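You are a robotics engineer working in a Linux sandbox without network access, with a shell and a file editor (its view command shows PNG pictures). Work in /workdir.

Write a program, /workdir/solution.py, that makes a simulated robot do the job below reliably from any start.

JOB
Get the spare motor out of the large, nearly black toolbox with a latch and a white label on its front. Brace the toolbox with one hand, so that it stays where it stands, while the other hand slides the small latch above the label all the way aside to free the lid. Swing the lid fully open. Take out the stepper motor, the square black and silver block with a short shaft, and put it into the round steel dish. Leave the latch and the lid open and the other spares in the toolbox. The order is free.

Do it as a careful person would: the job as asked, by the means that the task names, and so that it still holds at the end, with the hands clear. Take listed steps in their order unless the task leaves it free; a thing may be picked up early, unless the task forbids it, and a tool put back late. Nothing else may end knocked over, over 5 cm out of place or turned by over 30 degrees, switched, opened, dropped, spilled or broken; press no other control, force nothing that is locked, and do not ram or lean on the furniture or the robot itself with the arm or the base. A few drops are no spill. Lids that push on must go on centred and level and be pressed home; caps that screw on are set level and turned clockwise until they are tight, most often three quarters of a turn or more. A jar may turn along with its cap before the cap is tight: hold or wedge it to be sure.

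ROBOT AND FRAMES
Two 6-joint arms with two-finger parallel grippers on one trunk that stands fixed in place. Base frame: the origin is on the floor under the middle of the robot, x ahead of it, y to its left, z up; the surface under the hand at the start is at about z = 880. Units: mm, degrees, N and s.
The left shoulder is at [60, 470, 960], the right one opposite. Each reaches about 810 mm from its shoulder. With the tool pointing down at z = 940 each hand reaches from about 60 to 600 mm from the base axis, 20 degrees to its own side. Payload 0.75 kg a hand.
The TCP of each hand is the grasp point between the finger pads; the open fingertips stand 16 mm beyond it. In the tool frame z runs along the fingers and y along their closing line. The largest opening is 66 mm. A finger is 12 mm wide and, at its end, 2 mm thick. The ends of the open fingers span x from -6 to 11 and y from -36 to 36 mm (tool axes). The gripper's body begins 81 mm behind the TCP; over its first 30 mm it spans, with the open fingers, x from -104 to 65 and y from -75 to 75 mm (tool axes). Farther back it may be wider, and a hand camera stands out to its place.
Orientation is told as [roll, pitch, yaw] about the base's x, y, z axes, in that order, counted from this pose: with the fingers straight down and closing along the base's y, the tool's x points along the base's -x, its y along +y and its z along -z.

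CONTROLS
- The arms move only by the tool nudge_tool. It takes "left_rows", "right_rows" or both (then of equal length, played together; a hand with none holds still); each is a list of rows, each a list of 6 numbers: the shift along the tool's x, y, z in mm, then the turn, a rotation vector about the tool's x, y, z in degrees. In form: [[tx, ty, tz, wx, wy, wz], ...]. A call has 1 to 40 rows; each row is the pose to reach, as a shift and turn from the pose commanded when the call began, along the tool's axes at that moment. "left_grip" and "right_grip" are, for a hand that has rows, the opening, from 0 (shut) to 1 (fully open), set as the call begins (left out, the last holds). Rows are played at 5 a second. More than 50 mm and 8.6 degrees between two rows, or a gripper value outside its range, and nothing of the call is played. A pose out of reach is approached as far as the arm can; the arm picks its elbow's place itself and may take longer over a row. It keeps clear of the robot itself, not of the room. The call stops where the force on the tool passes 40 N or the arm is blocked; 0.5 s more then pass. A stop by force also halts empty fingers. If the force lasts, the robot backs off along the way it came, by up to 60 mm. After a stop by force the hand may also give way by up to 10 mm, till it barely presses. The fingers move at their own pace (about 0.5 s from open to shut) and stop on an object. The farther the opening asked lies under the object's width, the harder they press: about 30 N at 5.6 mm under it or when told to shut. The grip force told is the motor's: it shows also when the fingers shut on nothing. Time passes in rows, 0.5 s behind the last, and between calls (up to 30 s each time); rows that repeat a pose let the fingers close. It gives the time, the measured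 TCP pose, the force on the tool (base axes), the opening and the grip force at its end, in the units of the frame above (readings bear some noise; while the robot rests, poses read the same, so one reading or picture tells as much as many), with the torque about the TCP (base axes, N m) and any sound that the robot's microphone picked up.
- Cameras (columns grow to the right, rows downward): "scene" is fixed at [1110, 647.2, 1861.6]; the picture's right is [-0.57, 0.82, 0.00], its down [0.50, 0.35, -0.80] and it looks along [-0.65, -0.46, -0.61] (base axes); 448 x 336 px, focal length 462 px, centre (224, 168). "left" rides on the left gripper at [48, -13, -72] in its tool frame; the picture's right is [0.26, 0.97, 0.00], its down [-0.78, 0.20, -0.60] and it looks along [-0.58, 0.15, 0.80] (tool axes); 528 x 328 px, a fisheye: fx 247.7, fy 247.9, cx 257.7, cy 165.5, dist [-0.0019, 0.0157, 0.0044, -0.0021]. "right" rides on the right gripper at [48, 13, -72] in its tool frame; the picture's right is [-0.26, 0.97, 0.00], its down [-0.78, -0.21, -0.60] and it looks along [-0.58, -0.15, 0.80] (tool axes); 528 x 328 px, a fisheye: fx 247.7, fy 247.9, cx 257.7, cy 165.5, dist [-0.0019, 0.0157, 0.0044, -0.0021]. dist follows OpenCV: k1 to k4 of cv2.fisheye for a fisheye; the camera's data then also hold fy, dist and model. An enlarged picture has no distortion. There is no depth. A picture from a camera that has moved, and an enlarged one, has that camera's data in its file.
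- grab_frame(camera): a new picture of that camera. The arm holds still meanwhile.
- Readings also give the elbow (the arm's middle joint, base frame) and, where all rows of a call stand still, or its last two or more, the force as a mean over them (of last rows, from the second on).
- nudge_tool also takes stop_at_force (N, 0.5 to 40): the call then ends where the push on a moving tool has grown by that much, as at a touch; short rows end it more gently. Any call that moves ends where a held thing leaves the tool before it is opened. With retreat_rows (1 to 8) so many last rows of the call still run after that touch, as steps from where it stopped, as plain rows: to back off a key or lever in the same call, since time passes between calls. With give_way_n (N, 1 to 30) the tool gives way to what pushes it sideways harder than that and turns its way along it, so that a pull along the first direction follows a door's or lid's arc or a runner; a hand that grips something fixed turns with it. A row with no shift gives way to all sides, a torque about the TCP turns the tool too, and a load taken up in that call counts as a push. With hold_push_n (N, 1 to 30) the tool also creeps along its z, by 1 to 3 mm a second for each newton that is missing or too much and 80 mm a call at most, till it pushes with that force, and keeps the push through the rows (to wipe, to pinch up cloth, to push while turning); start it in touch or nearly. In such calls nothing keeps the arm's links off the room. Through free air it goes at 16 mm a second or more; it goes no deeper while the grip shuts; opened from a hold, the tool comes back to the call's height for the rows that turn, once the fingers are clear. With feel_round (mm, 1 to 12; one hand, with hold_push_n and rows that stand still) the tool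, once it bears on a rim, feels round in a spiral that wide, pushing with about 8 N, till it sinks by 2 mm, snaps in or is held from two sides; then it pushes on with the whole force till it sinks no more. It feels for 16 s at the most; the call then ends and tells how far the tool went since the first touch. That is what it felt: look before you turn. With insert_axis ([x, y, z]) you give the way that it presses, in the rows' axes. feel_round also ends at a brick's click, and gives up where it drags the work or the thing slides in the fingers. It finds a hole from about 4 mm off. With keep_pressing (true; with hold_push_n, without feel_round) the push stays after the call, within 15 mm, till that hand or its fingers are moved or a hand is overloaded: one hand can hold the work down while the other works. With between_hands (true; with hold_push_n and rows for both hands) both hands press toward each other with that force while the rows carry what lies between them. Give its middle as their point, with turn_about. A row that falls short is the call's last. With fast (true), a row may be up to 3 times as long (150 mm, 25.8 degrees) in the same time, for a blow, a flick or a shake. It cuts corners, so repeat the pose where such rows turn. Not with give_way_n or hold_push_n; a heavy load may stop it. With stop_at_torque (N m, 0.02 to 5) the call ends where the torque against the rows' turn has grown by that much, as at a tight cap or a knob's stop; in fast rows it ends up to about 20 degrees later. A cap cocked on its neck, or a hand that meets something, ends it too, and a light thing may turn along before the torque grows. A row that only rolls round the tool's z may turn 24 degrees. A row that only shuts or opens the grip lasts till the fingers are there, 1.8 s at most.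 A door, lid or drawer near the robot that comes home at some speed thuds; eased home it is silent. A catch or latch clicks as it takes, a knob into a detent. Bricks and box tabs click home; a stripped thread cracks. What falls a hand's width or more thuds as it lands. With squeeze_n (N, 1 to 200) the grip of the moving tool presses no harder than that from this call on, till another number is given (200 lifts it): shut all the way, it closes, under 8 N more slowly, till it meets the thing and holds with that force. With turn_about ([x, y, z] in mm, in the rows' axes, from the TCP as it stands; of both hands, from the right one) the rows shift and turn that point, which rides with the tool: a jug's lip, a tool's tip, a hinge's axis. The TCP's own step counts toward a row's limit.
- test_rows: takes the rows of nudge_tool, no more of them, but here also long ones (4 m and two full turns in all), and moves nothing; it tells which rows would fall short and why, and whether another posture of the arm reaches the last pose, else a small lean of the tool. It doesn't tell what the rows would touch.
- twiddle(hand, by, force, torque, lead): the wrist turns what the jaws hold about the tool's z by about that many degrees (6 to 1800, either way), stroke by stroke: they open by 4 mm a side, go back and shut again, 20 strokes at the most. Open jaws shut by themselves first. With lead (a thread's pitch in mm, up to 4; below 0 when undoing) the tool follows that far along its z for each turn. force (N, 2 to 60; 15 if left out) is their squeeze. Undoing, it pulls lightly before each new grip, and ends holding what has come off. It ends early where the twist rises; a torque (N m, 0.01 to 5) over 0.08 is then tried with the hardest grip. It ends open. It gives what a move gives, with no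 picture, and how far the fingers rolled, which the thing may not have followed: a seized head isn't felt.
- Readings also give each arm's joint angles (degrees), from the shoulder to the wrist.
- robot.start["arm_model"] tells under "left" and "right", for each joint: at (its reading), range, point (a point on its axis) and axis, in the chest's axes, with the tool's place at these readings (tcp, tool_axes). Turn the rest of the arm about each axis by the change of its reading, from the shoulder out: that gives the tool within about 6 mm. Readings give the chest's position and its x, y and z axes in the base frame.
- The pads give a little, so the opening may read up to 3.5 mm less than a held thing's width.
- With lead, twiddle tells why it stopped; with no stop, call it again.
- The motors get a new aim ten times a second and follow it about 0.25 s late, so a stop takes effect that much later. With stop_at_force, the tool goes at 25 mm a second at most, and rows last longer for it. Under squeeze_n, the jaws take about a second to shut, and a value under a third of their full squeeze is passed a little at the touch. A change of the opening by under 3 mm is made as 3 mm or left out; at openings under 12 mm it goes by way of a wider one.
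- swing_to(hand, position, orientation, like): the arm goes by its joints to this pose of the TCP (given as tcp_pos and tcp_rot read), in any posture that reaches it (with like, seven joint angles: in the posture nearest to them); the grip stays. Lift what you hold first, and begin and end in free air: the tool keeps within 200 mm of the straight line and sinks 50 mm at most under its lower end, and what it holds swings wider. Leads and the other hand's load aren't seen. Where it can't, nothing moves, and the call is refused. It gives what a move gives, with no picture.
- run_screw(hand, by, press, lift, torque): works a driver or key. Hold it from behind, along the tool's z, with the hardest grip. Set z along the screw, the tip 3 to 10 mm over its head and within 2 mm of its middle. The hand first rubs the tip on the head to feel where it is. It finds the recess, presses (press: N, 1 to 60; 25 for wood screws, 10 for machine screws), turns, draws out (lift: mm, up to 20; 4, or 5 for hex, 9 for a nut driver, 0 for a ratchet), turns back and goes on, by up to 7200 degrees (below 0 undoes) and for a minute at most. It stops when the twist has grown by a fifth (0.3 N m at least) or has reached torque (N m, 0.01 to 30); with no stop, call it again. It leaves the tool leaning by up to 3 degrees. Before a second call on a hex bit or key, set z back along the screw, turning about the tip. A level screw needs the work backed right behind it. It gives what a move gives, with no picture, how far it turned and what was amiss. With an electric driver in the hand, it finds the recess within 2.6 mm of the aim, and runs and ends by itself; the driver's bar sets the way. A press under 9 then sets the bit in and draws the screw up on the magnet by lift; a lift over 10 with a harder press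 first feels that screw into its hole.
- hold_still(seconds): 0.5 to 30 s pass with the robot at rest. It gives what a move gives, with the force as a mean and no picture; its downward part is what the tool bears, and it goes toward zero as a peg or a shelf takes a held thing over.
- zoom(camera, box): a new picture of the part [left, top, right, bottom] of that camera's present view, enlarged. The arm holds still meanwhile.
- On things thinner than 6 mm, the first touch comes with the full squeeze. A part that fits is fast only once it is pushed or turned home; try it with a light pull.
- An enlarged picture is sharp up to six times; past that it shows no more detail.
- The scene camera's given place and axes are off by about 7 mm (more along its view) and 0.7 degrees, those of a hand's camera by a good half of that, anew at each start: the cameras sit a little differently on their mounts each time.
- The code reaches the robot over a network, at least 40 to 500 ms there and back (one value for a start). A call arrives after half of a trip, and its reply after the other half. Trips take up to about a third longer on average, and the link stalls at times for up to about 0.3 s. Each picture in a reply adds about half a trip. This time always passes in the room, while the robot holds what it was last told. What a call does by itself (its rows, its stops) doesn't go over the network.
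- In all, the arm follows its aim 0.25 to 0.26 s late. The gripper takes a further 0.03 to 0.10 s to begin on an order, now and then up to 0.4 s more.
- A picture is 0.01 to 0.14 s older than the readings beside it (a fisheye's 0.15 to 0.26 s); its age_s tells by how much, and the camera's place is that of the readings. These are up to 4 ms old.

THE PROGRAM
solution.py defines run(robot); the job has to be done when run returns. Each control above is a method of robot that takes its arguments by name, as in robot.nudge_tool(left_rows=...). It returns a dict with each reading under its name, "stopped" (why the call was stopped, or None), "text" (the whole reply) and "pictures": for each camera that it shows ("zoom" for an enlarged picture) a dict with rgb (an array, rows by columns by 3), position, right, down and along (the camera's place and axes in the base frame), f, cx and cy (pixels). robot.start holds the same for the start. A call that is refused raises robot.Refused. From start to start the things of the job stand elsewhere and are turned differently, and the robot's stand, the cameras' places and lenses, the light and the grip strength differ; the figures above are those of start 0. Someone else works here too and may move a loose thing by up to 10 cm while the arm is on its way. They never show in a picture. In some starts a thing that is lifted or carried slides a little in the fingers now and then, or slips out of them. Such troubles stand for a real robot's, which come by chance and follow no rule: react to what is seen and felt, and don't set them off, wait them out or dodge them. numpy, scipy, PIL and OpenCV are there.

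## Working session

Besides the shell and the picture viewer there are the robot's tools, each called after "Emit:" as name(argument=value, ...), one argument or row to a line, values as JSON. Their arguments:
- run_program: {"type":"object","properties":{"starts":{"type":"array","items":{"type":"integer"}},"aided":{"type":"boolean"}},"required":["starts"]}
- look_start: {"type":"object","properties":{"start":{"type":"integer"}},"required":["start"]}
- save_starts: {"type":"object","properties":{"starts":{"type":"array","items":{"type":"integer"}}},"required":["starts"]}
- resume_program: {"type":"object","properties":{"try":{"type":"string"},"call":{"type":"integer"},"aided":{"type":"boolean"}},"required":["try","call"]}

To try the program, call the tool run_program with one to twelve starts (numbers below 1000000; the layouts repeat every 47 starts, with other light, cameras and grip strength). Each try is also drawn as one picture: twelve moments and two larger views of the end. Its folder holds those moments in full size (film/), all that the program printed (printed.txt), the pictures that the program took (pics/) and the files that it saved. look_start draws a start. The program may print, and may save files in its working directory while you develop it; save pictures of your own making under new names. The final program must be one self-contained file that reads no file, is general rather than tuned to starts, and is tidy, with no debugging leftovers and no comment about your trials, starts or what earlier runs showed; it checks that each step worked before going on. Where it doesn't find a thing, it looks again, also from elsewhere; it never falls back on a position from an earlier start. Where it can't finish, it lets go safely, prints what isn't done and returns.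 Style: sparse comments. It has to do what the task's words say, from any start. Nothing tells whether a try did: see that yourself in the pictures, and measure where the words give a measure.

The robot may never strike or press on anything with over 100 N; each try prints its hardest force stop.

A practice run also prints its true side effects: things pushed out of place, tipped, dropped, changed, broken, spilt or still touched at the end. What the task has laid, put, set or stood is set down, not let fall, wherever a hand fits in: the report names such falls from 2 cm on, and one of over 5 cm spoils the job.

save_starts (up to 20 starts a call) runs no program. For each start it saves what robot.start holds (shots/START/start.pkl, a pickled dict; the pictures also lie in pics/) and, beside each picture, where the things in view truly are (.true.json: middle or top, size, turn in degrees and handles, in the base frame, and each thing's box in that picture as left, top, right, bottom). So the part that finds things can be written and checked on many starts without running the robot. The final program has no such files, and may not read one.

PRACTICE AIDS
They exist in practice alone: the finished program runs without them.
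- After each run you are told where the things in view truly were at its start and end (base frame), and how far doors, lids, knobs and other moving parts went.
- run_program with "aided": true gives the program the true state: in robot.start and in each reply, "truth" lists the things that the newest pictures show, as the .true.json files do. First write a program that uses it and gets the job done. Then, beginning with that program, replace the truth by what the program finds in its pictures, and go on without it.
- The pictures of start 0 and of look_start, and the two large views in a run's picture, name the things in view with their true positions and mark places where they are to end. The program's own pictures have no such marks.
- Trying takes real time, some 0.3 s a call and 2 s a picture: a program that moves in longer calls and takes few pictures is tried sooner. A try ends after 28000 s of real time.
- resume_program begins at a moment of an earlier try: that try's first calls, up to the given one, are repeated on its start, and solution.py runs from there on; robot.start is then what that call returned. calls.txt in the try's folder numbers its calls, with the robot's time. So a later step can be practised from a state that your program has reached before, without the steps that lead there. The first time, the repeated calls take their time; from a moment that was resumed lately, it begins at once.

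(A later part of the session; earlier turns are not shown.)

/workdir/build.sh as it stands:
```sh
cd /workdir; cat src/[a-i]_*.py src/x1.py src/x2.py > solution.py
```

Emit:
run_program(
  starts=[508,179],
  aided=true,
)

```text
start 508: the program ran to its end; ended at 328 s after 261 calls; force stops 5, the hardest at 40 N; side effects: none; picture: runs/050_start508/film.png
truly, at the start (base frame, mm): spares case middle [561.0, 20.0, 924.0], turned 30.0 degrees; spares case latch middle [597.0, -41.0, 965.0], slid to 0.0 (shut 0.0, open 26.0); spares case lid middle [560.0, 22.0, 977.0], turned to -0.0 degrees (shut 0.0, open 96.0); steel parts dish middle [298.0, 104.0, 901.0], turned -8.0 degrees; glass wash jar middle [540.0, 470.0, 925.0], turned -90.0 degrees; frame corner middle [506.0, 300.0, 889.0], turned -90.0 degrees; wire brush middle [540.0, 690.0, 900.0], turned -87.0 degrees; empty spool middle [655.0, 535.0, 903.0], turned -82.0 degrees
truly, at the end (base frame, mm): spares case middle [580.0, 35.0, 924.0], turned 43.0 degrees; spares case latch middle [630.0, -15.0, 965.0], slid to 2.3 (shut 0.0, open 26.0); spares case lid middle [578.0, 37.0, 977.0], turned to -0.0 degrees (shut 0.0, open 96.0); steel parts dish middle [298.0, 104.0, 901.0], turned -8.0 degrees; glass wash jar middle [540.0, 470.0, 925.0], turned -90.0 degrees; frame corner middle [506.0, 300.0, 889.0], turned -90.0 degrees; wire brush middle [540.0, 690.0, 900.0], turned -87.0 degrees; empty spool middle [655.0, 535.0, 903.0], turned -82.0 degrees
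truly, parts that move: spares case latch slides from 0 (shut) to 26 (open) mm: 0 at the start, 0 to 2.3 on the way, 2.3 at the end; spares case lid turns from 0 (shut) to 96 (open) degrees: -0 at the start, -0 to -0 on the way, -0 at the end; frame corner screw turns from 0 (shut) to 1440 (open) degrees: 0 at the start, 0 to 0 on the way, 0 at the end; printer menu dial turns from 0 (shut) to 240 (open) degrees: 0 at the start, 0 to 0 on the way, 0 at the end; printer door turns from 0 (shut) to 100 (open) degrees: 57.1 at the start, 57.1 to 57.1 on the way, 57.1 at the end; filament dryer dial turns from 0 (shut) to 180 (open) degrees: 0 at the start, 0 to 0 on the way, 0 at the end; filament dryer lid turns from 0 (shut) to 105 (open) degrees: -0 at the start, -0 to -0 on the way, -0 at the end
Setback: the label is not where it was|Setback: the right hand cannot reach|Not done: the latch is not aside; the lid is not fully open; the motor is not in the dish

start 179: the program ran to its end; ended at 439 s after 358 calls; force stops 2, the hardest at 40 N; side effects: none; picture: runs/050_start179/film.png
truly, at the start (base frame, mm): spares case middle [561.0, 20.0, 924.0], turned 30.0 degrees; spares case latch middle [597.0, -41.0, 965.0], slid to 0.0 (shut 0.0, open 26.0); spares case lid middle [560.0, 22.0, 977.0], turned to -0.0 degrees (shut 0.0, open 96.0); steel parts dish middle [298.0, 104.0, 901.0], turned -8.0 degrees; glass wash jar middle [540.0, 470.0, 925.0], turned -90.0 degrees; frame corner middle [506.0, 300.0, 889.0], turned -90.0 degrees; wire brush middle [540.0, 690.0, 900.0], turned -87.0 degrees; empty spool middle [655.0, 535.0, 903.0], turned -82.0 degrees
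truly, at the end (base frame, mm): spares case middle [564.0, 29.0, 924.0], turned 38.0 degrees; spares case latch middle [629.0, -10.0, 965.0], slid to 26.0 (shut 0.0, open 26.0); spares case lid middle [563.0, 31.0, 977.0], turned to -0.0 degrees (shut 0.0, open 96.0); steel parts dish middle [298.0, 104.0, 901.0], turned -8.0 degrees; glass wash jar middle [540.0, 470.0, 925.0], turned -90.0 degrees; frame corner middle [506.0, 300.0, 889.0], turned -90.0 degrees; wire brush middle [540.0, 690.0, 900.0], turned -87.0 degrees; empty spool middle [655.0, 535.0, 903.0], turned -82.0 degrees
truly, parts that move: spares case latch slides from 0 (shut) to 26 (open) mm: 0 at the start, 0 to 26 on the way, 26 at the end; spares case lid turns from 0 (shut) to 96 (open) degrees: -0 at the start, -0 to -0 on the way, -0 at the end; frame corner screw turns from 0 (shut) to 1440 (open) degrees: 0 at the start, 0 to 0 on the way, 0 at the end; filament dryer dial turns from 0 (shut) to 180 (open) degrees: 0 at the start, 0 to 0 on the way, 0 at the end; printer menu dial turns from 0 (shut) to 240 (open) degrees: 0 at the start, 0 to 0 on the way, 0 at the end; printer door turns from 0 (shut) to 100 (open) degrees: 57.1 at the start, 57.1 to 57.1 on the way, 57.1 at the end; filament dryer lid turns from 0 (shut) to 105 (open) degrees: -0 at the start, -0 to -0 on the way, -0 at the end
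Setback: the latch is not all the way aside|Not done: the lid is not fully open; the motor is not in the dish
```

```bash
cd /workdir; sh build.sh; f(){ sed 's/stopped in row.*N (the.*one//; s/brace/b/; s/   latch//' $1 | grep -v -E "anchor|== latched"; }; f runs/050_start508/out.txt | sed -n 12,62p | cut -c1-100; echo; f runs/050_start179/out.txt | sed -n 12,75p | cut -c1-100
```

```text
latch right (36, 25, 0) b [-69.  36. -90.] [ 50 -22 105]
  outline 0.79
  b [-73.  36. -90.] [  0 -22 105]
   bear 22 43 [ 7.4 -1.3 21.5] [-0.3  0.9 -1.6] T 2 -3 -1 L0.0
  offset -0.5 T 2 -3 -1 L0.0
  latch start [ -9.8 -73.6  85.3] -0.5 0.45
 -8.8 -72.5 86.5 F0.8 r26 e54.9 b -0.3 -0.0 -0.3 c3.0 p22 r22 T 1 -3 -1 L0.0
 -7.3 -73.1 87.4 F1.0 r27 e54.7 b -0.3 -0.0 -0.3 c3.0 p22 r21 T 1 -3 -1 L0.0
 -5.9 -73.4 82.2 F0.3 r13 e55.3 b -0.3 -0.0 -0.3 c3.0 p22 r21 T 1 -3 -1 L0.0
 -5.5 -73.2 83.7 F1.6 r7 e55.5 b -0.3 -0.0 -0.3 c3.0 p22 r22 T 1 -3 -1 L0.0
 -3.6 -74.2 87.3 F1.1 r9 e55.2 b -0.3 -0.0 -0.3 c3.0 p22 r22 T 1 -3 -1 L0.0
 -2.6 -74.0 83.7 F0.5 r15 e56.1 b -0.3 -0.0 -0.3 c3.0 p22 r22 T 1 -3 -1 L0.0
 -1.2 -73.9 86.1 F0.4 r28 e55.6 b -0.4 0.0 -0.3 c3.0 p22 r22 T 1 -3 -1 L0.0
 -0.7 -73.1 83.8 F1.9 r11 e56.0 b -0.2 0.1 -0.3 c3.0 p22 r22 T 1 -3 -1 L0.0
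 -0.3 -73.1 84.2 F3.9 r21 e56.0 b -0.2 0.1 -0.3 c3.0 p22 r23 T 1 -3 -1 L0.0
 -0.1 -73.4 84.0 F5.4 r23 e56.8 b -0.1 0.1 -0.4 c3.0 p22 r21 T 1 -3 -1 L0.0
 2.2 -73.4 84.2 F6.7 r31 e55.2 b 1.3 0.6 -0.5 c3.0 p22 r22 T 2 -2 0 L0.1
 3.4 -73.2 84.5 F8.4 r23 e55.8 b 2.2 1.1 -0.3 c3.0 p22 r21 T 3 -3 0 L0.1
 4.0 -73.3 84.5 F9.5 r21 e57.0 b 2.5 1.6 -0.6 c5.3 p22 r21 T 3 -2 1 L0.2
 3.9 -73.1 84.5 F12.2 r16 e57.1 b 2.3 1.7 -0.5 c5.3 p22 r20 T 3 -2 1 L0.2
 4.0 -73.2 84.6 F14.8 r6 e57.0 b 2.2 1.7 -0.3 c5.3 p22 r19 T 3 -2 1 L0.2
REPLY left  64.6 [-2.8  1.2  1. ]
   bear 21 43 [-14.6  16.4   8.5] [-1.9  1.3 -0.9] T 4 -2 1 L0.3
  offset -0.25 T 4 -2 1 L0.3
  latch start [ -8.9 -73.2  84.2] -0.4 0.45
 -7.2 -71.2 84.1 F1.0 r32 e50.0 b -0.2 -0.1 0.0 c3.0 p21 r17 T 4 -2 1 L0.3
 -6.1 -72.3 84.9 F2.6 r19 e50.3 b -0.2 -0.1 0.0 c3.0 p21 r16 T 4 -2 1 L0.3
 -4.6 -73.6 85.5 F3.5 r7 e50.1 b -0.3 -0.2 0.0 c3.0 p21 r16 T 4 -2 1 L0.3
 -1.3 -74.7 85.2 F0.1 r33 e50.7 b -0.3 -0.2 0.0 c3.0 p21 r16 T 4 -2 1 L0.3
 -0.4 -72.8 85.8 F2.1 r16 e50.8 b -0.3 -0.2 0.0 c3.0 p21 r17 T 4 -2 1 L0.3
 0.6 -72.7 84.3 F3.7 r23 e51.3 b -0.3 -0.2 0.0 c3.0 p21 r17 T 4 -2 1 L0.3
 1.2 -72.7 84.7 F6.0 r29 e51.3 b -0.1 -0.1 0.0 c3.0 p21 r15 T 4 -2 1 L0.4
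 1.2 -72.9 84.7 F8.8 r13 e51.9 b -0.1 -0.1 -0.1 c3.0 p21 r16 T 4 -2 1 L0.4
 1.4 -73.1 84.6 F11.0 r10 e52.1 b 0.0 -0.1 -0.1 c3.0 p21 r16 T 4 -2 1 L0.4
 3.0 -72.8 84.4 F10.5 r9 e52.2 b 1.3 0.4 -0.2 c3.0 p21 r16 T 5 -2 1 L0.4
 4.9 -72.8 84.7 F9.5 r16 e52.4 b 2.5 0.6 -0.4 c3.0 p21 r17 T 6 -2 2 L0.4
 5.8 -72.5 84.9 F11.1 r9 e52.5 b 3.3 0.8 -0.4 c3.0 p21 r16 T 7 -2 2 L0.5
 7.9 -72.7 85.4 F11.1 r5 e52.4 b 4.8 1.4 -0.3 c3.0 p21 r17 T 8 -2 3 L0.5
REPLY left  65.4 [-13.5   7.8  -3.2]
   bear 20 44 [-3.   4.5 10.1] [-1.4  1.3 -1.4] T 9 -2 4 L0.6
  offset 0.0 T 8 -1 4 L0.6
  latch start [ -9.1 -73.6  82.9] -0.3 0.44
 -8.1 -74.1 85.6 F0.1 r36 e40.5 b -0.3 0.4 0.3 c3.0 p20 r14 T 9 -1 4 L0.6
 -6.5 -74.1 86.2 F0.1 r17 e40.2 b -0.3 0.4 0.3 c3.0 p20 r14 T 9 -1 4 L0.6
 -5.1 -74.3 85.5 F0.1 r22 e40.1 b -0.3 0.4 0.3 c3.0 p20 r14 T 9 -1 4 L0.6
 -3.3 -73.5 86.3 F0.1 r35 e40.2 b -0.4 0.4 0.3 c3.0 p20 r15 T 9 -1 4 L0.6
 -2.4 -73.3 87.2 F0.8 r11 e40.6 b -0.4 0.4 0.3 c3.0 p20 r15 T 9 -1 4 L0.6
 -0.1 -74.1 87.2 F0.1 r38 e40.9 b -0.4 0.4 0.3 c3.0 p20 r15 T 9 -1 4 L0.6
  offset 0.0 T 9 -1 4 L0.6
  latch start [ -6.6 -72.4  84.2] 0.1 0.44
 -4.0 -72.4 86.3 F0.1 r7 e38.7 b -0.5 0.7 0.3 c3.0 p20 r15 T 9 -1 4 L0.6

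latch right (36, 25, 0) b [-69.  36. -90.] [ 50 -22 105]
  outline 0.74
  b [-73.  36. -90.] [  0 -22 105]
   bear 27 53 [ 1.3  3.5 21.6] [-0.8  0.7 -1.3] T 0 -1 0 L-0.0
  offset 0.5 T 0 -1 0 L-0.0
  latch start [ -7.4 -72.7  87.5] 0.2 0.45
 -6.0 -72.8 85.4 F0.1 r14 e53.5 b -0.1 0.2 -0.1 c3.0 p27 r22 T 0 -1 0 L0.0
 -4.2 -73.5 85.4 F0.1 r8 e53.5 b -0.2 0.3 -0.1 c3.0 p27 r23 T 0 -1 0 L0.0
 -2.4 -73.1 85.3 F0.1 r9 e53.6 b -0.2 0.3 -0.1 c3.0 p27 r23 T 0 -1 0 L0.0
 -1.0 -72.9 84.3 F0.1 r11 e54.1 b -0.2 0.3 -0.1 c3.0 p27 r23 T 0 -1 0 L0.0
 -0.8 -72.9 84.6 F1.6 r11 e54.3 b -0.1 0.4 -0.1 c3.0 p27 r23 T 0 -1 0 L0.0
 -0.4 -72.8 84.6 F3.1 r28 e54.5 b -0.1 0.4 -0.2 c3.0 p27 r24 T 0 -1 0 L0.0
 0.1 -72.9 84.3 F4.7 r9 e54.4 b 0.0 0.4 -0.2 c3.0 p27 r23 T 0 -1 0 L0.0
 0.3 -72.9 84.3 F7.1 r11 e54.5 b 0.2 0.6 -0.2 c3.0 p27 r24 T 0 -1 0 L0.1
 1.2 -72.5 84.7 F8.5 r15 e54.8 b 0.9 0.9 0.0 c3.0 p27 r24 T 1 -0 1 L0.1
 3.0 -72.7 84.8 F7.8 r25 e55.0 b 2.1 1.3 0.0 c3.0 p27 r24 T 2 -1 1 L0.1
 2.8 -72.7 84.7 F11.0 r12 e55.0 b 2.1 1.5 -0.1 c5.4 p27 r29 T 2 -0 1 L0.2
 3.8 -72.7 85.3 F13.0 r6 e54.9 b 2.5 1.7 -0.1 c5.4 p27 r28 T 2 -0 1 L0.3
 6.1 -73.3 86.8 F12.1 r18 e55.1 b 3.1 1.8 -0.3 c5.4 p27 r28 T 3 -1 2 L1.4
 12.8 -80.4 90.0 F0.1 r22 e55.3 b 2.8 2.0 -0.1 c3.0 p27 r23 T 3 -1 2 L2.4
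 15.6 -73.9 87.0 F0.1 r9 e55.5 b 2.7 2.1 -0.1 c3.0 p27 r21 T 2 -0 2 L2.4
 17.9 -73.5 84.0 F0.1 r9 e55.8 b 2.7 2.1 0.0 c3.0 p27 r20 T 2 -0 2 L2.4
 20.1 -73.0 86.5 F0.1 r27 e55.9 b 2.6 2.2 -0.1 c3.0 p27 r20 T 2 -0 2 L2.4
 22.0 -73.0 87.6 F0.1 r22 e56.0 b 2.6 2.2 -0.1 c3.0 p27 r22 T 2 -0 2 L2.4
 23.9 -72.2 86.7 F0.1 r12 e56.6 b 2.6 2.2 -0.1 c3.0 p27 r21 T 2 -0 2 L2.4
 25.0 -72.9 82.7 F0.9 r5 e56.7 b 2.6 2.2 -0.1 c3.0 p27 r21 T 2 -0 2 L2.4
 27.5 -73.1 88.5 F0.1 r30 e56.8 b 2.6 2.2 -0.0 c3.0 p27 r21 T 2 -0 2 L2.4
 28.9 -73.0 86.0 F0.1 r5 e57.0 b 2.6 2.2 -0.0 c3.0 p27 r21 T 2 -0 2 L2.4
 30.5 -73.6 83.9 F0.1 r5 e57.2 b 2.5 2.2 -0.0 c3.0 p27 r21 T 2 -0 2 L2.4
 32.2 -72.9 86.0 F0.1 r16 e57.2 b 2.5 2.2 -0.0 c3.0 p27 r21 T 2 -0 2 L2.4
 34.3 -73.2 87.8 F0.1 r16 e57.2 b 2.4 2.3 -0.0 c3.0 p27 r22 T 2 -0 2 L2.4
  offset 1.75 T 2 -0 2 L2.4
  latch start [ -6.4 -72.6  84.7] -0.1 0.45
 -4.9 -72.5 85.1 F0.1 r10 e49.0 b 2.1 2.4 -0.1 c3.0 p27 r25 T 2 -0 2 L2.4
 -3.4 -71.9 85.4 F0.5 r30 e49.1 b 2.1 2.4 -0.1 c3.0 p27 r24 T 2 -0 2 L2.4
 -1.5 -72.1 86.1 F0.1 r35 e49.5 b 2.1 2.4 -0.1 c3.0 p27 r25 T 1 0 2 L2.4
 -0.8 -72.0 86.6 F1.0 r9 e49.6 b 2.1 2.4 -0.1 c3.0 p27 r25 T 1 0 2 L2.4
 1.1 -72.1 86.4 F0.3 r25 e49.6 b 2.0 2.5 -0.1 c3.0 p27 r25 T 1 0 2 L2.4
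 2.1 -72.4 86.4 F1.0 r27 e50.0 b 2.2 2.6 -0.1 c3.0 p27 r24 T 1 0 2 L2.4
 2.5 -72.3 86.4 F3.3 r27 e50.2 b 2.2 2.6 -0.1 c3.0 p27 r25 T 1 0 2 L2.4
 2.5 -72.2 86.5 F6.0 r19 e50.4 b 2.2 2.6 -0.2 c3.0 p27 r25 T 1 0 2 L2.5
 3.5 -72.3 86.5 F6.7 r25 e50.7 b 2.7 2.8 -0.2 c3.0 p27 r25 T 3 1 2 L2.5
REPLY left  65.5 [-8.3  6.6 -2.5]
REPLY left  65.0 [-3.3  2.9 -0.5]
   bear 24 54 [ 18.2 -10.1  21.8] [-0.4  1.  -1.2] T 3 2 3 L2.6
  offset 1.75 T 2 2 3 L2.6
  latch start [ -5.9 -72.4  84.3] 0.4 0.45
 -3.9 -72.8 84.6 F0.1 r5 e47.2 b -0.4 0.8 -0.2 c3.0 p24 r23 T 2 2 3 L2.6
 -1.5 -72.2 85.9 F0.1 r4 e47.0 b -0.4 0.8 -0.1 c3.0 p24 r22 T 2 2 3 L2.6
 -0.3 -72.1 85.8 F0.1 r5 e47.2 b -0.5 0.9 -0.1 c3.0 p24 r22 T 2 2 3 L2.6
 1.5 -72.2 83.0 F0.1 r20 e47.7 b -0.5 0.9 -0.1 c3.0 p24 r21 T 2 2 3 L2.6
 1.7 -71.9 83.0 F1.3 r12 e47.7 b -0.5 1.0 -0.1 c3.0 p24 r21 T 2 2 3 L2.6
 2.3 -71.8 83.3 F2.3 r15 e48.0 b -0.4 1.0 -0.2 c3.0 p24 r21 T 2 2 3 L2.6
 3.0 -71.6 83.3 F3.2 r29 e48.2 b -0.1 1.2 -0.1 c3.0 p24 r21 T 2 2 3 L2.6
 3.4 -71.6 83.4 F3.5 r26 e49.0 b 0.2 1.4 -0.1 c3.0 p24 r21 T 3 3 3 L2.7
 3.6 -71.6 83.3 F4.9 r28 e49.2 b 0.4 1.5 -0.1 c3.0 p24 r20 T 3 3 3 L2.7
 4.1 -71.5 83.3 F6.7 r5 e48.8 b 0.7 1.6 -0.1 c3.0 p24 r20 T 3 3 3 L2.7
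 5.0 -71.5 83.4 F6.9 r12 e49.2 b 1.3 1.9 -0.1 c3.0 p24 r20 T 4 2 4 L2.8
 5.1 -71.5 83.6 F8.5 r7 e49.4 b 1.3 1.9 -0.1 c3.0 p24 r20 T 4 3 4 L2.8
 7.1 -71.8 84.4 F7.1 r23 e49.3 b 2.5 2.4 0.0 c3.0 p24 r20 T 5 3 4 L2.8
 8.5 -71.5 84.4 F6.4 r20 e49.9 b 3.5 2.6 -0.2 c3.0 p24 r20 T 6 4 5 L2.9
 8.4 -71.4 84.3 F8.0 r10 e50.0 b 3.5 2.7 -0.2 c3.0 p24 r19 T 6 4 5 L2.9
 10.4 -71.8 84.8 F6.5 r21 e50.1 b 4.4 2.9 0.1 c3.0 p24 r20 T 6 3 5 L2.9
 11.7 -72.2 85.6 F6.3 r22 e50.1 b 5.3 3.2 -0.1 c3.0 p24 r19 T 8 4 6 L3.0
```

```bash
cd /workdir && ls && wc -l src/*.py && diff -rq src src_bak10; cat build.sh; cat src/x1.py src/x2.py
```

```text
__pycache__
ba.py
build.sh
e1.py
e10.py
e11.py
e12.py
e13.py
e14.py
e15.py
e16.py
e17.py
e2.py
e3.py
e4.py
e5.py
e6.py
e7.py
e8.py
e9.py
ed.py
ex1.py
ex2.py
ex3.py
ex4.py
fing.py
fix.pkl
fr.py
kept.py
kfit.py
lg.sh
lib0.py
ls.sh
lv.sh
mont.py
mp.py
o1.txt
o2.txt
offc.py
offd.py
offe.py
offf.py
offg.py
offh.py
offl.py
offm.py
offm2.py
offs.py
p1.py
p2.py
pics
rect.py
runs
shots
sk.py
sol_old.py
solution.py
src
src_bak1
src_bak10
src_bak2
src_bak3
src_bak4
src_bak5
src_bak6
src_bak7
src_bak8
src_bak9
start0
summ.py
t1.py
t10.py
t11.py
t12.py
t13.py
t14.py
t15.py
t16.py
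t17.py
t18.py
t19.py
t2.py
t20.py
t21.py
t22.py
t23.py
t24.py
t25.py
t26.py
t27.py
t28.py
t29.py
t3.py
t30.py
t31.py
t32.py
t33.py
t34.py
t35.py
t36.py
t37.py
t38.py
t39.py
t4.py
t40.py
t41.py
t42.py
t43.py
t44.py
t45.py
t46.py
t47.py
t48.py
t49.py
t5.py
t50.py
t51.py
t52.py
t6.py
t60.py
t61.py
t62.py
t63.py
t64.py
t65.py
t66.py
t67.py
t68.py
t69.py
t7.py
t8.py
t9.py
tab.py
top.py
truthlib.py
v
   161 src/a_geom.py
   255 src/b_arm.py
   187 src/c_view.py
   162 src/d_hand.py
   196 src/e_things.py
   151 src/f_motor.py
   579 src/g_job.py
   396 src/h_fetch.py
    87 src/i_main.py
    34 src/x1.py
     9 src/x2.py
    28 src/y1.py
    34 src/y2.py
    14 src/y3.py
     9 src/y4.py
    21 src/y5.py
     5 src/y6.py
  2328 total
Files src/b_arm.py and src_bak10/b_arm.py differ
Files src/g_job.py and src_bak10/g_job.py differ
Only in src: y6.py
cd /workdir; cat src/[a-i]_*.py src/x1.py src/x2.py > solution.py

DEBUG=True
LOG=[];KEPT=[];JOB=None;STAGE=['start']
np.set_printoptions(suppress=True,precision=2,linewidth=170)
def describe(R):
    z=R[:,2];az=math.degrees(math.atan2(z[1],z[0]));dip=math.degrees(math.asin(np.clip(-z[2],-1,1)))
    return round(az),round(dip),round(rotvec(aimed(az,dip).T@R)[2])
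TRUTH={};FIRST={}
def note(reply):
    for t in reply.get('truth') or []: TRUTH[t['name']]=t;FIRST.setdefault(t['name'],t)
def true_box():
    if 'spares case' not in TRUTH: return ''
    a,b=FIRST['spares case'],TRUTH['spares case'];d=turn(-a['yaw']*Z)@np.subtract(b['centre'],a['centre'])
    return 'T %.0f %.0f %.0f L%s'%(d[0],d[1],wrap(b['yaw']-a['yaw']),TRUTH.get('spares case latch',{}).get('now'))
def log(h,reply):
    note(reply)
    LOG.append((h.name,h.q,h.ik(h.aim,h.q),h.lead.copy(),h.force,reply[h.name+'_ft_torque'],reply['stopped']))
    if reply['stopped'] or 'short' in reply['text'] or reply.get('sound'): print('REPLY',h.name,reply['stopped'],reply.get('sound'),h.width,h.force)
def keep(h,view,reply):
    note(reply)
    KEPT.append(dict(stage=STAGE[0],hand=h.name if h else 'scene',pic=reply['pictures'].get('zoom') or reply['pictures']['scene'],camera=view.camera,hidden=view.hidden.copy(),tool=h.tool if h else None,reading=h.reading if h else None,width=h.width if h else None,truth=reply.get('truth'),box=JOB.box,dish=JOB.dish,lid=JOB.lid,qs=[k.q for k in JOB.hands]))
def stage(s): STAGE[0]=s;print('==',s)
def dump():
    import pickle,zlib
    for k in KEPT:
        k['pic']=dict(k['pic']);k['pic']['rgb']=cv2.imencode('.png',np.asarray(k['pic']['rgb']))[1];k['hidden']=cv2.imencode('.png',k['hidden'])[1]
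    pickle.dump(KEPT,open('kept.pkl','wb'));pickle.dump(LOG,open('log.pkl','wb'))
SETBACKS=9
def prime(robot):
    r=robot.hold_still(seconds=0.5);r['pictures']={n:robot.grab_frame(camera=n)['pictures'][n] for n in('left','right')};robot.start=r
def check(j):
    print('SURVEY box',j.box[:2,3].round(),round(yaw_of(j.box)),'dish',j.dish[:2,3].round(),'lid',j.lid)
def sighted(j,quality,motor):
    print('  motor', round(quality, 2), round(tilt_of(motor)), apply(inv(j.box), apply(motor,MOTOR_MIDDLE)).round(1), round(wrap(yaw_of(motor) - yaw_of(j.box), 360 if lying(motor) else 90)))
def run(robot):
    import io,contextlib,traceback
    global JOB
    buf=io.StringIO()
    with contextlib.redirect_stdout(buf):
        try: JOB=Job(robot);JOB.work()
        except Exception as e: traceback.print_exc(file=buf);print(repr(e))
        finally: dump()
    s=buf.getvalue();open('out.txt','w').write(s);L=s.splitlines();print('|'.join([l[:60] for l in L[:-1] if l.startswith('Setback')]+L[-1:]))
```

```bash
cd /workdir && diff src/b_arm.py src_bak10/b_arm.py; diff src/g_job.py src_bak10/g_job.py
```

```text
145,157d144
<     def span(self, T):
<         """How far the wrist is from the shoulder at this pose; that sets the elbow's angle."""
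<         return math.dist(apply(self.as_read(T), -HAND * Z), self.shoulder)
< 
<     def swivelled(self, T, point, span):
<         """The pose, turned about this point of the tool till the arm has this span."""
<         T = self.as_read(T)
<         pivot = apply(T, point)
<         arm, hand = self.shoulder - pivot, apply(T, -HAND * Z) - pivot
<         cosines = np.array([arm @ hand, (arm @ arm + hand @ hand - span ** 2) / 2]) / np.linalg.norm(arm) / np.linalg.norm(hand)
<         angle = np.diff(np.degrees(np.arccos(np.clip(cosines, -1, 1))))
<         return self.as_true(placed(turn(angle * unit(np.cross(arm, hand))), pivot, pivot) @ T)
< 
283,284c283,284
<         self.hand, self.tip, self.direction, self.rest, self.stops = hand, tip, direction, hand.q, 0
<         self.press, self.counter = np.interp(hand.q[2], (40, 55), (20, BRACE_FORCE)), LEAST_COUNTER
---
>         self.hand, self.tip, self.direction, self.rest = hand, tip, direction, hand.q
>         self.press, self.counter = BRACE_FORCE, LEAST_COUNTER
301c301
<                 self.press, self.stops = self.press - 2, self.stops + 1
---
>                 self.press -= 2
315c315
<         """An arm that has had a force stop is moved only for a large change."""
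---
>         """An arm that is prone to force stops is moved only for a large change."""
317c317
<         if abs(counter - self.counter) > (5 if self.stops else 2):
---
>         if abs(counter - self.counter) > (6 if self.press < BRACE_FORCE or self.hand.q[2] < 45 else 2):
325c325
<         self.unlatched, self.overloaded, self.lid_tries = False, False, 0
---
>         self.unlatched, self.lid_tries = False, 0
407,416d406
<     def stroke(self, hand, R, start):
<         """A function for the poses of a push, in their order. Where the elbow's friction adds too much to the force reading,
<         the hand swivels, so that the elbow turns slowly the other way."""
<         first, last = (self.on_latch(R, x) for x in (start - 15, LATCH_TRAVEL))
<         if not self.overloaded and np.linalg.norm(hand.drag(hand.posture(last), self.box[:3, 0])) < 23:
<             return functools.partial(self.on_latch, R)
<         first, last = hand.span(first), hand.span(last)
<         spans = itertools.count(last + 12, -0.35) if last > first else itertools.count(first, 0.35)
<         return lambda x, out: hand.swivelled(self.on_latch(R, x, out), latch_tip(R)[1], next(spans))
< 
420,422c410,411
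<         at = self.stroke(hand, R, start)
<         hand.move(at(start - 23, 16))
<         hand.settle(at(start - 21, 6), 2.0, 6)
---
>         hand.move(self.on_latch(R, start - 23, 16))
>         hand.settle(self.on_latch(R, start - 21, 6), 2.0, 6)
424c413
<             hand.move(at(start - back, 5.5), pace=5)
---
>             hand.move(self.on_latch(R, start - back, 5.5), pace=5)
426c415
<         hand.move(at(start - 6, 1 - deeper), pace=2, load=0)
---
>         hand.move(self.on_latch(R, start - 6, 1 - deeper), pace=2, load=0)
432c421
<             hand.move(at(place[0] + step, -deeper), pace=20, load=hand.give(hand.q, tip) @ along * (push + 0.3))
---
>             hand.move(self.on_latch(R, place[0] + step, -deeper), pace=20, load=hand.give(hand.q, tip) @ along * (push + 0.3))
438c427
<             if DEBUG: print('   latch %.1f %.1f %.1f F%.1f r%.0f e%.1f' % (*place, push, np.linalg.norm(hand.force), hand.q[2]), 'brace %.1f %.1f %.1f' % tuple(brace.drift() @ self.box[:3, :3]), 'c%.1f p%.0f r%.0f' % (brace.counter, brace.press, np.linalg.norm(brace.hand.force)), true_box())
---
>             if DEBUG: print('   latch %.1f %.1f %.1f F%.1f r%.0f' % (*place, push, np.linalg.norm(hand.force)), 'brace %.1f %.1f %.1f' % tuple(brace.drift() @ self.box[:3, :3]), 'c%.1f p%.0f r%.0f' % (brace.counter, brace.press, np.linalg.norm(brace.hand.force)), true_box())
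446,449c435
<             if home or beyond > 6 or push > 26:
<                 break
<             if np.linalg.norm(hand.force) > OVERLOAD:
<                 self.overloaded |= beyond < -8
---
>             if home or beyond > 6 or push > 26 or np.linalg.norm(hand.force) > OVERLOAD:
452c438
<             hand.move(at(place[0] - 1, 0), pace=20, load=hand.give(hand.q, tip) @ along * push * left)
---
>             hand.move(self.on_latch(R, place[0] - 1), pace=20, load=hand.give(hand.q, tip) @ along * push * left)
469c455
<                 brace.press, brace.stops = brace.press - 1, brace.stops + 1
---
>                 brace.press -= 1
```

```bash
cd /workdir && cp -r src src_bak11 && cp src_bak10/b_arm.py src_bak10/g_job.py src/ && sh build.sh && cat src/a_geom.py src/b_arm.py
```

```text
"""Open the toolbox and put its stepper motor into the steel dish. Units: mm, degrees, N."""
import contextlib
import functools
import heapq
import itertools
import math

import cv2
import numpy as np
from scipy.optimize import least_squares
from scipy.spatial.transform import Rotation

TABLE = 880.0
X, Y, Z = np.eye(3)


class Failed(Exception):
    pass


class Stopped(Failed):
    pass


class Lost(Failed):
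    pass


class NoWay(Failed):
    pass


# ---------------------------------------------------------------- geometry

def unit(v):
    v = np.asarray(v, float)
    return v / np.linalg.norm(v, axis=-1, keepdims=True)


def turn(rotvec):
    return cv2.Rodrigues(np.radians(np.asarray(rotvec, float)))[0]


def rotvec(R):
    return Rotation.from_matrix(R).as_rotvec(degrees=True)


def pose(R=np.eye(3), p=(0, 0, 0)):
    T = np.eye(4)
    T[:3, :3], T[:3, 3] = R, p
    return T


def flat_pose(x, y, yaw, z=TABLE):
    return pose(turn(yaw * Z), (x, y, z))


def yaw_of(T):
    return math.degrees(math.atan2(T[1, 0], T[0, 0]))


def wrap(angle, period=360):
    return (angle + period / 2) % period - period / 2


def inv(T):
    return pose(T[:3, :3].T, -T[:3, :3].T @ T[:3, 3])


def apply(T, points):
    return np.asarray(points, float) @ T[:3, :3].T + T[:3, 3]


def shifted(T, shift):
    return pose(T[:3, :3], T[:3, 3] + shift)


def blend(A, B, t):
    R = turn(t * rotvec(B[:3, :3] @ A[:3, :3].T)) @ A[:3, :3]
    return pose(R, (1 - t) * A[:3, 3] + t * B[:3, 3])


def gap(A, B):
    return np.linalg.norm(A[:3, 3] - B[:3, 3]), np.linalg.norm(rotvec(A[:3, :3].T @ B[:3, :3]))


def heading(azimuth):
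    return np.array([math.cos(math.radians(azimuth)), math.sin(math.radians(azimuth)), 0.0])


def aimed(azimuth, dip, roll=0.0):
    """Tool axes for fingers that point along an azimuth, dipped below level; at roll 0 they close level."""
    return turn(azimuth * Z) @ turn((90 + dip) * Y) @ turn(roll * Z)


def placed(R, tool_point, at):
    return pose(R, np.asarray(at, float) - R @ tool_point)


def grid(*axes):
    return np.array(list(itertools.product(*axes)), float)


def corners(low, high):
    return grid(*zip(low, high))


def block(T, low, high):
    """An obstacle: a cuboid in the frame T."""
    low, high = np.asarray(low, float), np.asarray(high, float)
    return inv(T @ pose(p=(low + high) / 2)), (high - low) / 2


def grown(blocks, by):
    return [(frame, half + by) for frame, half in blocks]


def distances(points, blocks):
    points, least = np.ascontiguousarray(np.transpose(points)), np.full(len(points), np.inf)
    for frame, half in blocks:
        d = np.abs(frame[:3, :3] @ points + frame[:3, 3:]) - half[:, None]
        least = np.minimum(least, np.sqrt(np.square(np.maximum(d, 0)).sum(0)) + np.minimum(d.max(0), 0))
    return least


def cheapest_way(start, end, toll, cell=30.0):
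    """Points from start to end, found on a grid; toll(point) is the cost of a millimetre there, 1 or more."""
    toll_at = functools.lru_cache(None)(lambda node: toll(start + cell * np.array(node)))
    steps = [step for step in itertools.product((-1, 0, 1), repeat=3) if any(step)]
    queue, reached = [(0.0, 0.0, ((0, 0, 0),))], set()
    while queue and len(reached) < 900:
        _, spent, way = heapq.heappop(queue)
        if way[-1] in reached:
            continue
        reached.add(way[-1])
        if np.linalg.norm(start + cell * np.array(way[-1]) - end) < cell:
            return np.r_[start + cell * np.array(way[:-1]), [end]]
        for step in steps:
            node = tuple(a + b for a, b in zip(way[-1], step))
            cost = math.inf if node in reached else spent + cell * math.hypot(*step) * toll_at(node)
            if cost < math.inf:
                heapq.heappush(queue, (cost + 2 * math.dist(start + cell * np.array(node), end), cost, (*way, node)))
    return None


def along_way(points, count):
    """So many points along a line, closer together at its ends."""
    covered = np.r_[0, np.cumsum(np.linalg.norm(np.diff(points, axis=0), axis=1))]
    t = np.arange(1, count + 1) / count
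    return np.column_stack([np.interp(covered[-1] * t * t * (3 - 2 * t), covered, axis) for axis in points.T])


def blocked(eye, points, blocks, beyond=np.inf):
    """Whether the rays from the eye through these points meet a block; beyond=1 ends them at the points."""
    hit = np.zeros(len(points), bool)
    for frame, half in blocks:
        start = apply(frame, eye)
        way = apply(frame, points) - start + 1e-9
        ends = np.stack([(-half - start) / way, (half - start) / way])
        hit |= np.maximum(ends.min(0).max(1), 0) < np.minimum(ends.max(0).min(1), beyond)
    return hit

# ---------------------------------------------------------------- arms

UPPER_ARM, UPPER_BEND, FOREARM, HAND = math.hypot(60, 300), math.atan2(60, 300), 300.0, 200.0
JOINT_LOW = np.array([-175, -104, 2, -175, -105, -175.0])
JOINT_HIGH = np.array([175, 70, 178, 175, 126, 175.0])
FRICTION = np.array([0.16, 1.05, 0.46, 0.18, 0.27, 0.18])
STIFFNESS = np.array([2.8, 3.8, 6.5, 0.9, 1.8, 0.15])  # N m a degree
READ_FRICTION = np.array([0.55, 0.7, 3.8])  # N m
WOBBLE = np.array([0.15, 0.3, 0.2, 0.3, 0.3, 0.4])
TOOL_DOWN = np.diag([-1.0, 1.0, -1.0])
OPEN, STRETCHED = 66.0, 52.0


def rot_z(a):
    c, s = math.cos(a), math.sin(a)
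    return np.array([[c, -s, 0], [s, c, 0], [0, 0, 1]])


def rot_y(a):
    c, s = math.cos(a), math.sin(a)
    return np.array([[c, 0, s], [0, 1, 0], [-s, 0, c]])


def awkward(q):
    """Cost of a posture: near a joint's limit, a stretched elbow or a straight wrist."""
    if q is None:
        return math.inf
    room = np.minimum(q - JOINT_LOW, JOINT_HIGH - q).min()
    if room < 6 or q[2] < 26 or q[4] < 11:
        return math.inf
    overs = (20 - room) / 10, (58 - q[2]) / 14, (41 - q[2]) / 3.5, (35 - q[4]) / 12, (abs(q[3]) - 110) / 40
    return sum(max(0.0, over) ** 2 for over in overs)


class Linkage:
    """Kinematics of one arm; side is 1 for the right arm and -1 for its mirror image."""

    def __init__(self, side):
        self.side = side
        self.shoulder = np.array([60.0, -470.0 * side, 960.0])

    def links(self, q):
        q = np.radians(q)
        waist = rot_z(self.side * q[0])
        elbow = self.shoulder + UPPER_ARM * (waist @ rot_y(q[1] + UPPER_BEND))[:, 2]
        fore = waist @ rot_y(q[1] + q[2])
        wrist = elbow + FOREARM * fore[:, 2]
        R = fore @ rot_z(self.side * q[3]) @ rot_y(q[4]) @ rot_z(self.side * q[5])
        return elbow, wrist, pose(R, wrist + HAND * R[:, 2])

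    def fk(self, q):
        return self.links(q)[2]

    def ik(self, T, near=None):
        """Joint angles for a tool pose, elbow up, or None where it is too far."""
        w = T[:3, 3] - HAND * T[:3, 2] - self.shoulder
        c = (w @ w - UPPER_ARM ** 2 - FOREARM ** 2) / (2 * UPPER_ARM * FOREARM)
        if abs(c) > 1:
            return None
        waist, bend = math.atan2(w[1], w[0]), math.acos(c)
        lean = math.atan2(math.hypot(w[0], w[1]), w[2]) - math.atan2(FOREARM * math.sin(bend), UPPER_ARM + FOREARM * c)
        M = (rot_z(waist) @ rot_y(lean + bend)).T @ T[:3, :3]
        pitch = math.acos(max(-1, min(1, M[2, 2])))
        both = [np.degrees([self.side * waist, lean - UPPER_BEND, bend + UPPER_BEND,
                            self.side * math.atan2(k * M[1, 2], k * M[0, 2]), k * pitch,
                            self.side * math.atan2(k * M[2, 1], -k * M[2, 0])]) for k in (1, -1)]
        return both[0] if near is None else min(both, key=lambda q: np.abs(wrap(q - near)[3:5]).sum())

    def bearing(self, point):
        return math.degrees(math.atan2(point[1] - self.shoulder[1], point[0] - self.shoulder[0]))

    def sag(self, q):
        """How far each joint hangs from its command, friction aside."""
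        elbow, wrist, T = self.links(q)
        out = heading(self.side * q[0])
        e, w, t = (out @ (p - self.shoulder) / 1000 for p in (elbow, wrist, T[:3, 3]))
        return np.array([0, 3.6 * e + 1.2 * (t - w) + 0.82, 0.3, 0, 0.7 * (t - w), 0])

    def levers(self, q, point):
        """Metres that this point of the tool moves for a radian of each joint."""
        at = apply(self.fk(q), point)
        return np.array([apply(self.fk(q + d), point) - at for d in 0.01 * np.eye(6)]) / math.radians(0.01) / 1000

    def give(self, q, point):
        """Degrees that each joint gives way for a newton at this point of the tool."""
        return self.levers(q, point) / STIFFNESS[:, None]

    def drag(self, q, direction):
        """The push that friction adds to the force reading while the tool moves this way."""
        levers = self.levers(q, np.zeros(3))[:3]
        return np.linalg.solve(levers, READ_FRICTION * np.sign(np.linalg.solve(levers.T, direction)))


class Arm(Linkage):
    """One arm, steered in true coordinates, with its sag and joint friction allowed for."""

    def __init__(self, robot, name):
        super().__init__(1 if name == "right" else -1)
        self.robot, self.name, self.partner = robot, name, None
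        self.bias, self.friction, self.lead = np.zeros(6), FRICTION.copy(), np.zeros(6)
        self.error_place, self.error_turn = np.eye(4), np.eye(3)
        self.read(robot.start)
        self.aim = self.reading
        self.opening, self.pressing = OPEN, False

    def read(self, reply):
        R = Rotation.from_euler("xyz", reply[self.name + "_tcp_rot"], degrees=True).as_matrix() @ TOOL_DOWN
        self.reading = pose(R, reply[self.name + "_tcp_pos"])
        joints = np.delete(np.array(reply[self.name + "_joint angles"], float), 2)
        q = self.ik(self.reading, joints)
        self.q = joints if q is None or np.abs(q - joints).max() > 3 else q
        self.width = reply[self.name + "_width"]
        self.force = np.array(reply[self.name + "_ft_force"], float)

    @property
    def tool(self):
        return self.as_true(self.reading)

    def locate(self, tool):
        """Take the tool's true pose from a picture. A part of its error in heading is the whole arm's, and turns its moves."""
        self.error_turn = tool[:3, :3] @ self.reading[:3, :3].T
        self.error_place = placed(turn(rotvec(self.error_turn) * (0.25, 0.25, 0.6)), self.reading[:3, 3], tool[:3, 3])

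    def as_true(self, T):
        return pose(self.error_turn @ T[:3, :3], apply(self.error_place, T[:3, 3]))

    def as_read(self, T):
        return pose(self.error_turn.T @ T[:3, :3], (T[:3, 3] - self.error_place[:3, 3]) @ self.error_place[:3, :3])

    def posture(self, T):
        return self.ik(self.as_read(T))

    def effort(self, poses):
        postures = [self.posture(T) for T in poses]
        worst = max(map(awkward, postures))
        return worst if worst == math.inf or np.abs(np.diff(postures, axis=0)).max(initial=0) < 150 else math.inf

    def eased(self, T, pivot):
        """The pose, leant back toward the shoulder about a point as far as the arm needs."""
        axis = np.cross(heading(self.bearing(pivot)), Z)
        leant = {angle: placed(turn(angle * axis), pivot, pivot) @ T for angle in range(0, 41, 4)}
        return leant[min(leant, key=lambda angle: self.effort([leant[angle]]) + (angle / 9) ** 2)]

    def felt(self, point, direction):
        """How hard this point of the tool pushes along a direction, from how far the joints are held back."""
        held = wrap(self.ik(self.aim, self.q) - self.q) + self.sag(self.q) - self.bias - self.lead * self.friction
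        give = self.give(self.q, point) @ direction / WOBBLE
        return give @ (held / WOBBLE) / (give @ give)

    def play(self, aims, **options):
        """Send commanded poses as rows."""
        for first in range(0, len(aims), 40):
            part = aims[first:first + 40]
            steps = [inv(self.aim) @ T for T in part]
            rows = [[float(v) for v in (*S[:3, 3], *rotvec(S[:3, :3]))] for S in steps]
            reply = self.robot.nudge_tool(**{self.name + "_rows": rows, self.name + "_grip": self.opening / OPEN}, **options)
            self.read(reply)
            self.partner.read(reply)
            self.aim = part[-1]
            if DEBUG: log(self, reply)
            if reply["stopped"]:
                self.aim, self.partner.aim = self.reading, self.partner.reading
                raise Stopped(reply["stopped"])

    def send(self, path):
        """Command these joint positions, one a row where a row can take it."""
        aims, last = [], self.aim
        for q in path:
            T = self.fk(np.clip(q, np.maximum(JOINT_LOW, [-180, -180, 17, -180, -180, -180]) + 1, JOINT_HIGH - 1))
            far, angle = gap(last, T)
            n = int(max(far / 48, angle / 8.2)) + 1
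            aims += [blend(last, T, (k + 1) / n) for k in range(n)]
            last = T
        self.play(aims)

    def hold(self, q, load=0):
        self.lead = np.zeros(6)
        self.send([q - self.sag(q) + self.bias + load] * 2)

    def drive(self, path, load=None, resumes=2):
        """Follow joint positions, leading each joint by its friction.
        In touch with something, a load is given; in free air, the miss at the end corrects the model.
        A stretched arm reads its own friction as a large force, so it goes on after such a stop."""
        led, first = [], self.q
        for before, q in zip([first, *path], path):
            self.lead = np.clip(self.lead + (q - before) / 0.06, -1, 1)
            led.append(q - self.sag(q) + self.lead * self.friction + self.bias + (0 if load is None else load))
        try:
            self.send(led)
        except Stopped as stop:
            if not resumes or self.q[2] > STRETCHED or self.partner.pressing or "force" not in str(stop):
                raise
            return self.drive(path[np.abs(path - self.q).max(1).argmin():], load, resumes - 1)
        if load is None:
            miss = np.clip(path[-1] - self.q, -1, 1)
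            telling = (np.abs(self.lead) == 1) & ((miss * self.lead > 0) | ((self.q - first) * self.lead > 0.1))
            self.bias = np.clip(self.bias + 0.5 * miss * telling, -2, 2)
            self.friction = np.clip(self.friction + 0.2 * miss * telling * self.lead, 0.5 * FRICTION, 1.5 * FRICTION)

    def line(self, targets, pace):
        """Joint positions along straight lines through true poses; pace is mm a row."""
        path, last, q = [], self.reading, self.q
        for target in targets:
            target = self.as_read(target)
            far, angle = gap(last, target)
            n = int(max(far / pace, angle / min(6.0, pace / 2))) + 1
            for k in range(n):
                q = self.ik(blend(last, target, (k + 1) / n), q)
                if q is None or (q < JOINT_LOW).any() or (q > JOINT_HIGH).any():
                    raise NoWay(f"the {self.name} hand cannot reach")
                path.append(q)
            last = target
        return path

    def move(self, *targets, pace=15.0, load=None):
        self.drive(self.line(targets, pace), load)

    def settle(self, target, within=1.5, pace=15.0):
        """Move through free air, and correct until the reading is on the target."""
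        for _ in range(4):
            self.move(target, pace=pace)
            if DEBUG>1: print('   settle', (self.tool - target)[:3, 3].round(1))
            if gap(self.tool, target)[0] < within:
                break

    def touch_down(self, target, spare):
        """Sink in short steps, from above the target to at most so far below it, until something bears the tool."""
        self.move(shifted(target, 24 * Z))
        self.move(shifted(target, 12 * Z), pace=6)
        heights = [self.tool[2, 3]]
        for rise in np.arange(8, -spare - 8, -4):
            self.move(shifted(target, rise * Z), pace=5, load=0)
            heights.append(self.tool[2, 3])
            if DEBUG>1: print('   touch', rise, (self.tool - target)[:3, 3].round(1))
            if len(heights) > 2 and heights[-3] - heights[-1] < 3 and heights[-1] - target[2, 3] - rise > 5:
                return True
        return False

    def grip(self, opening, rows=3, **options):
        self.opening = opening
        self.play([self.aim] * rows, **options)
```

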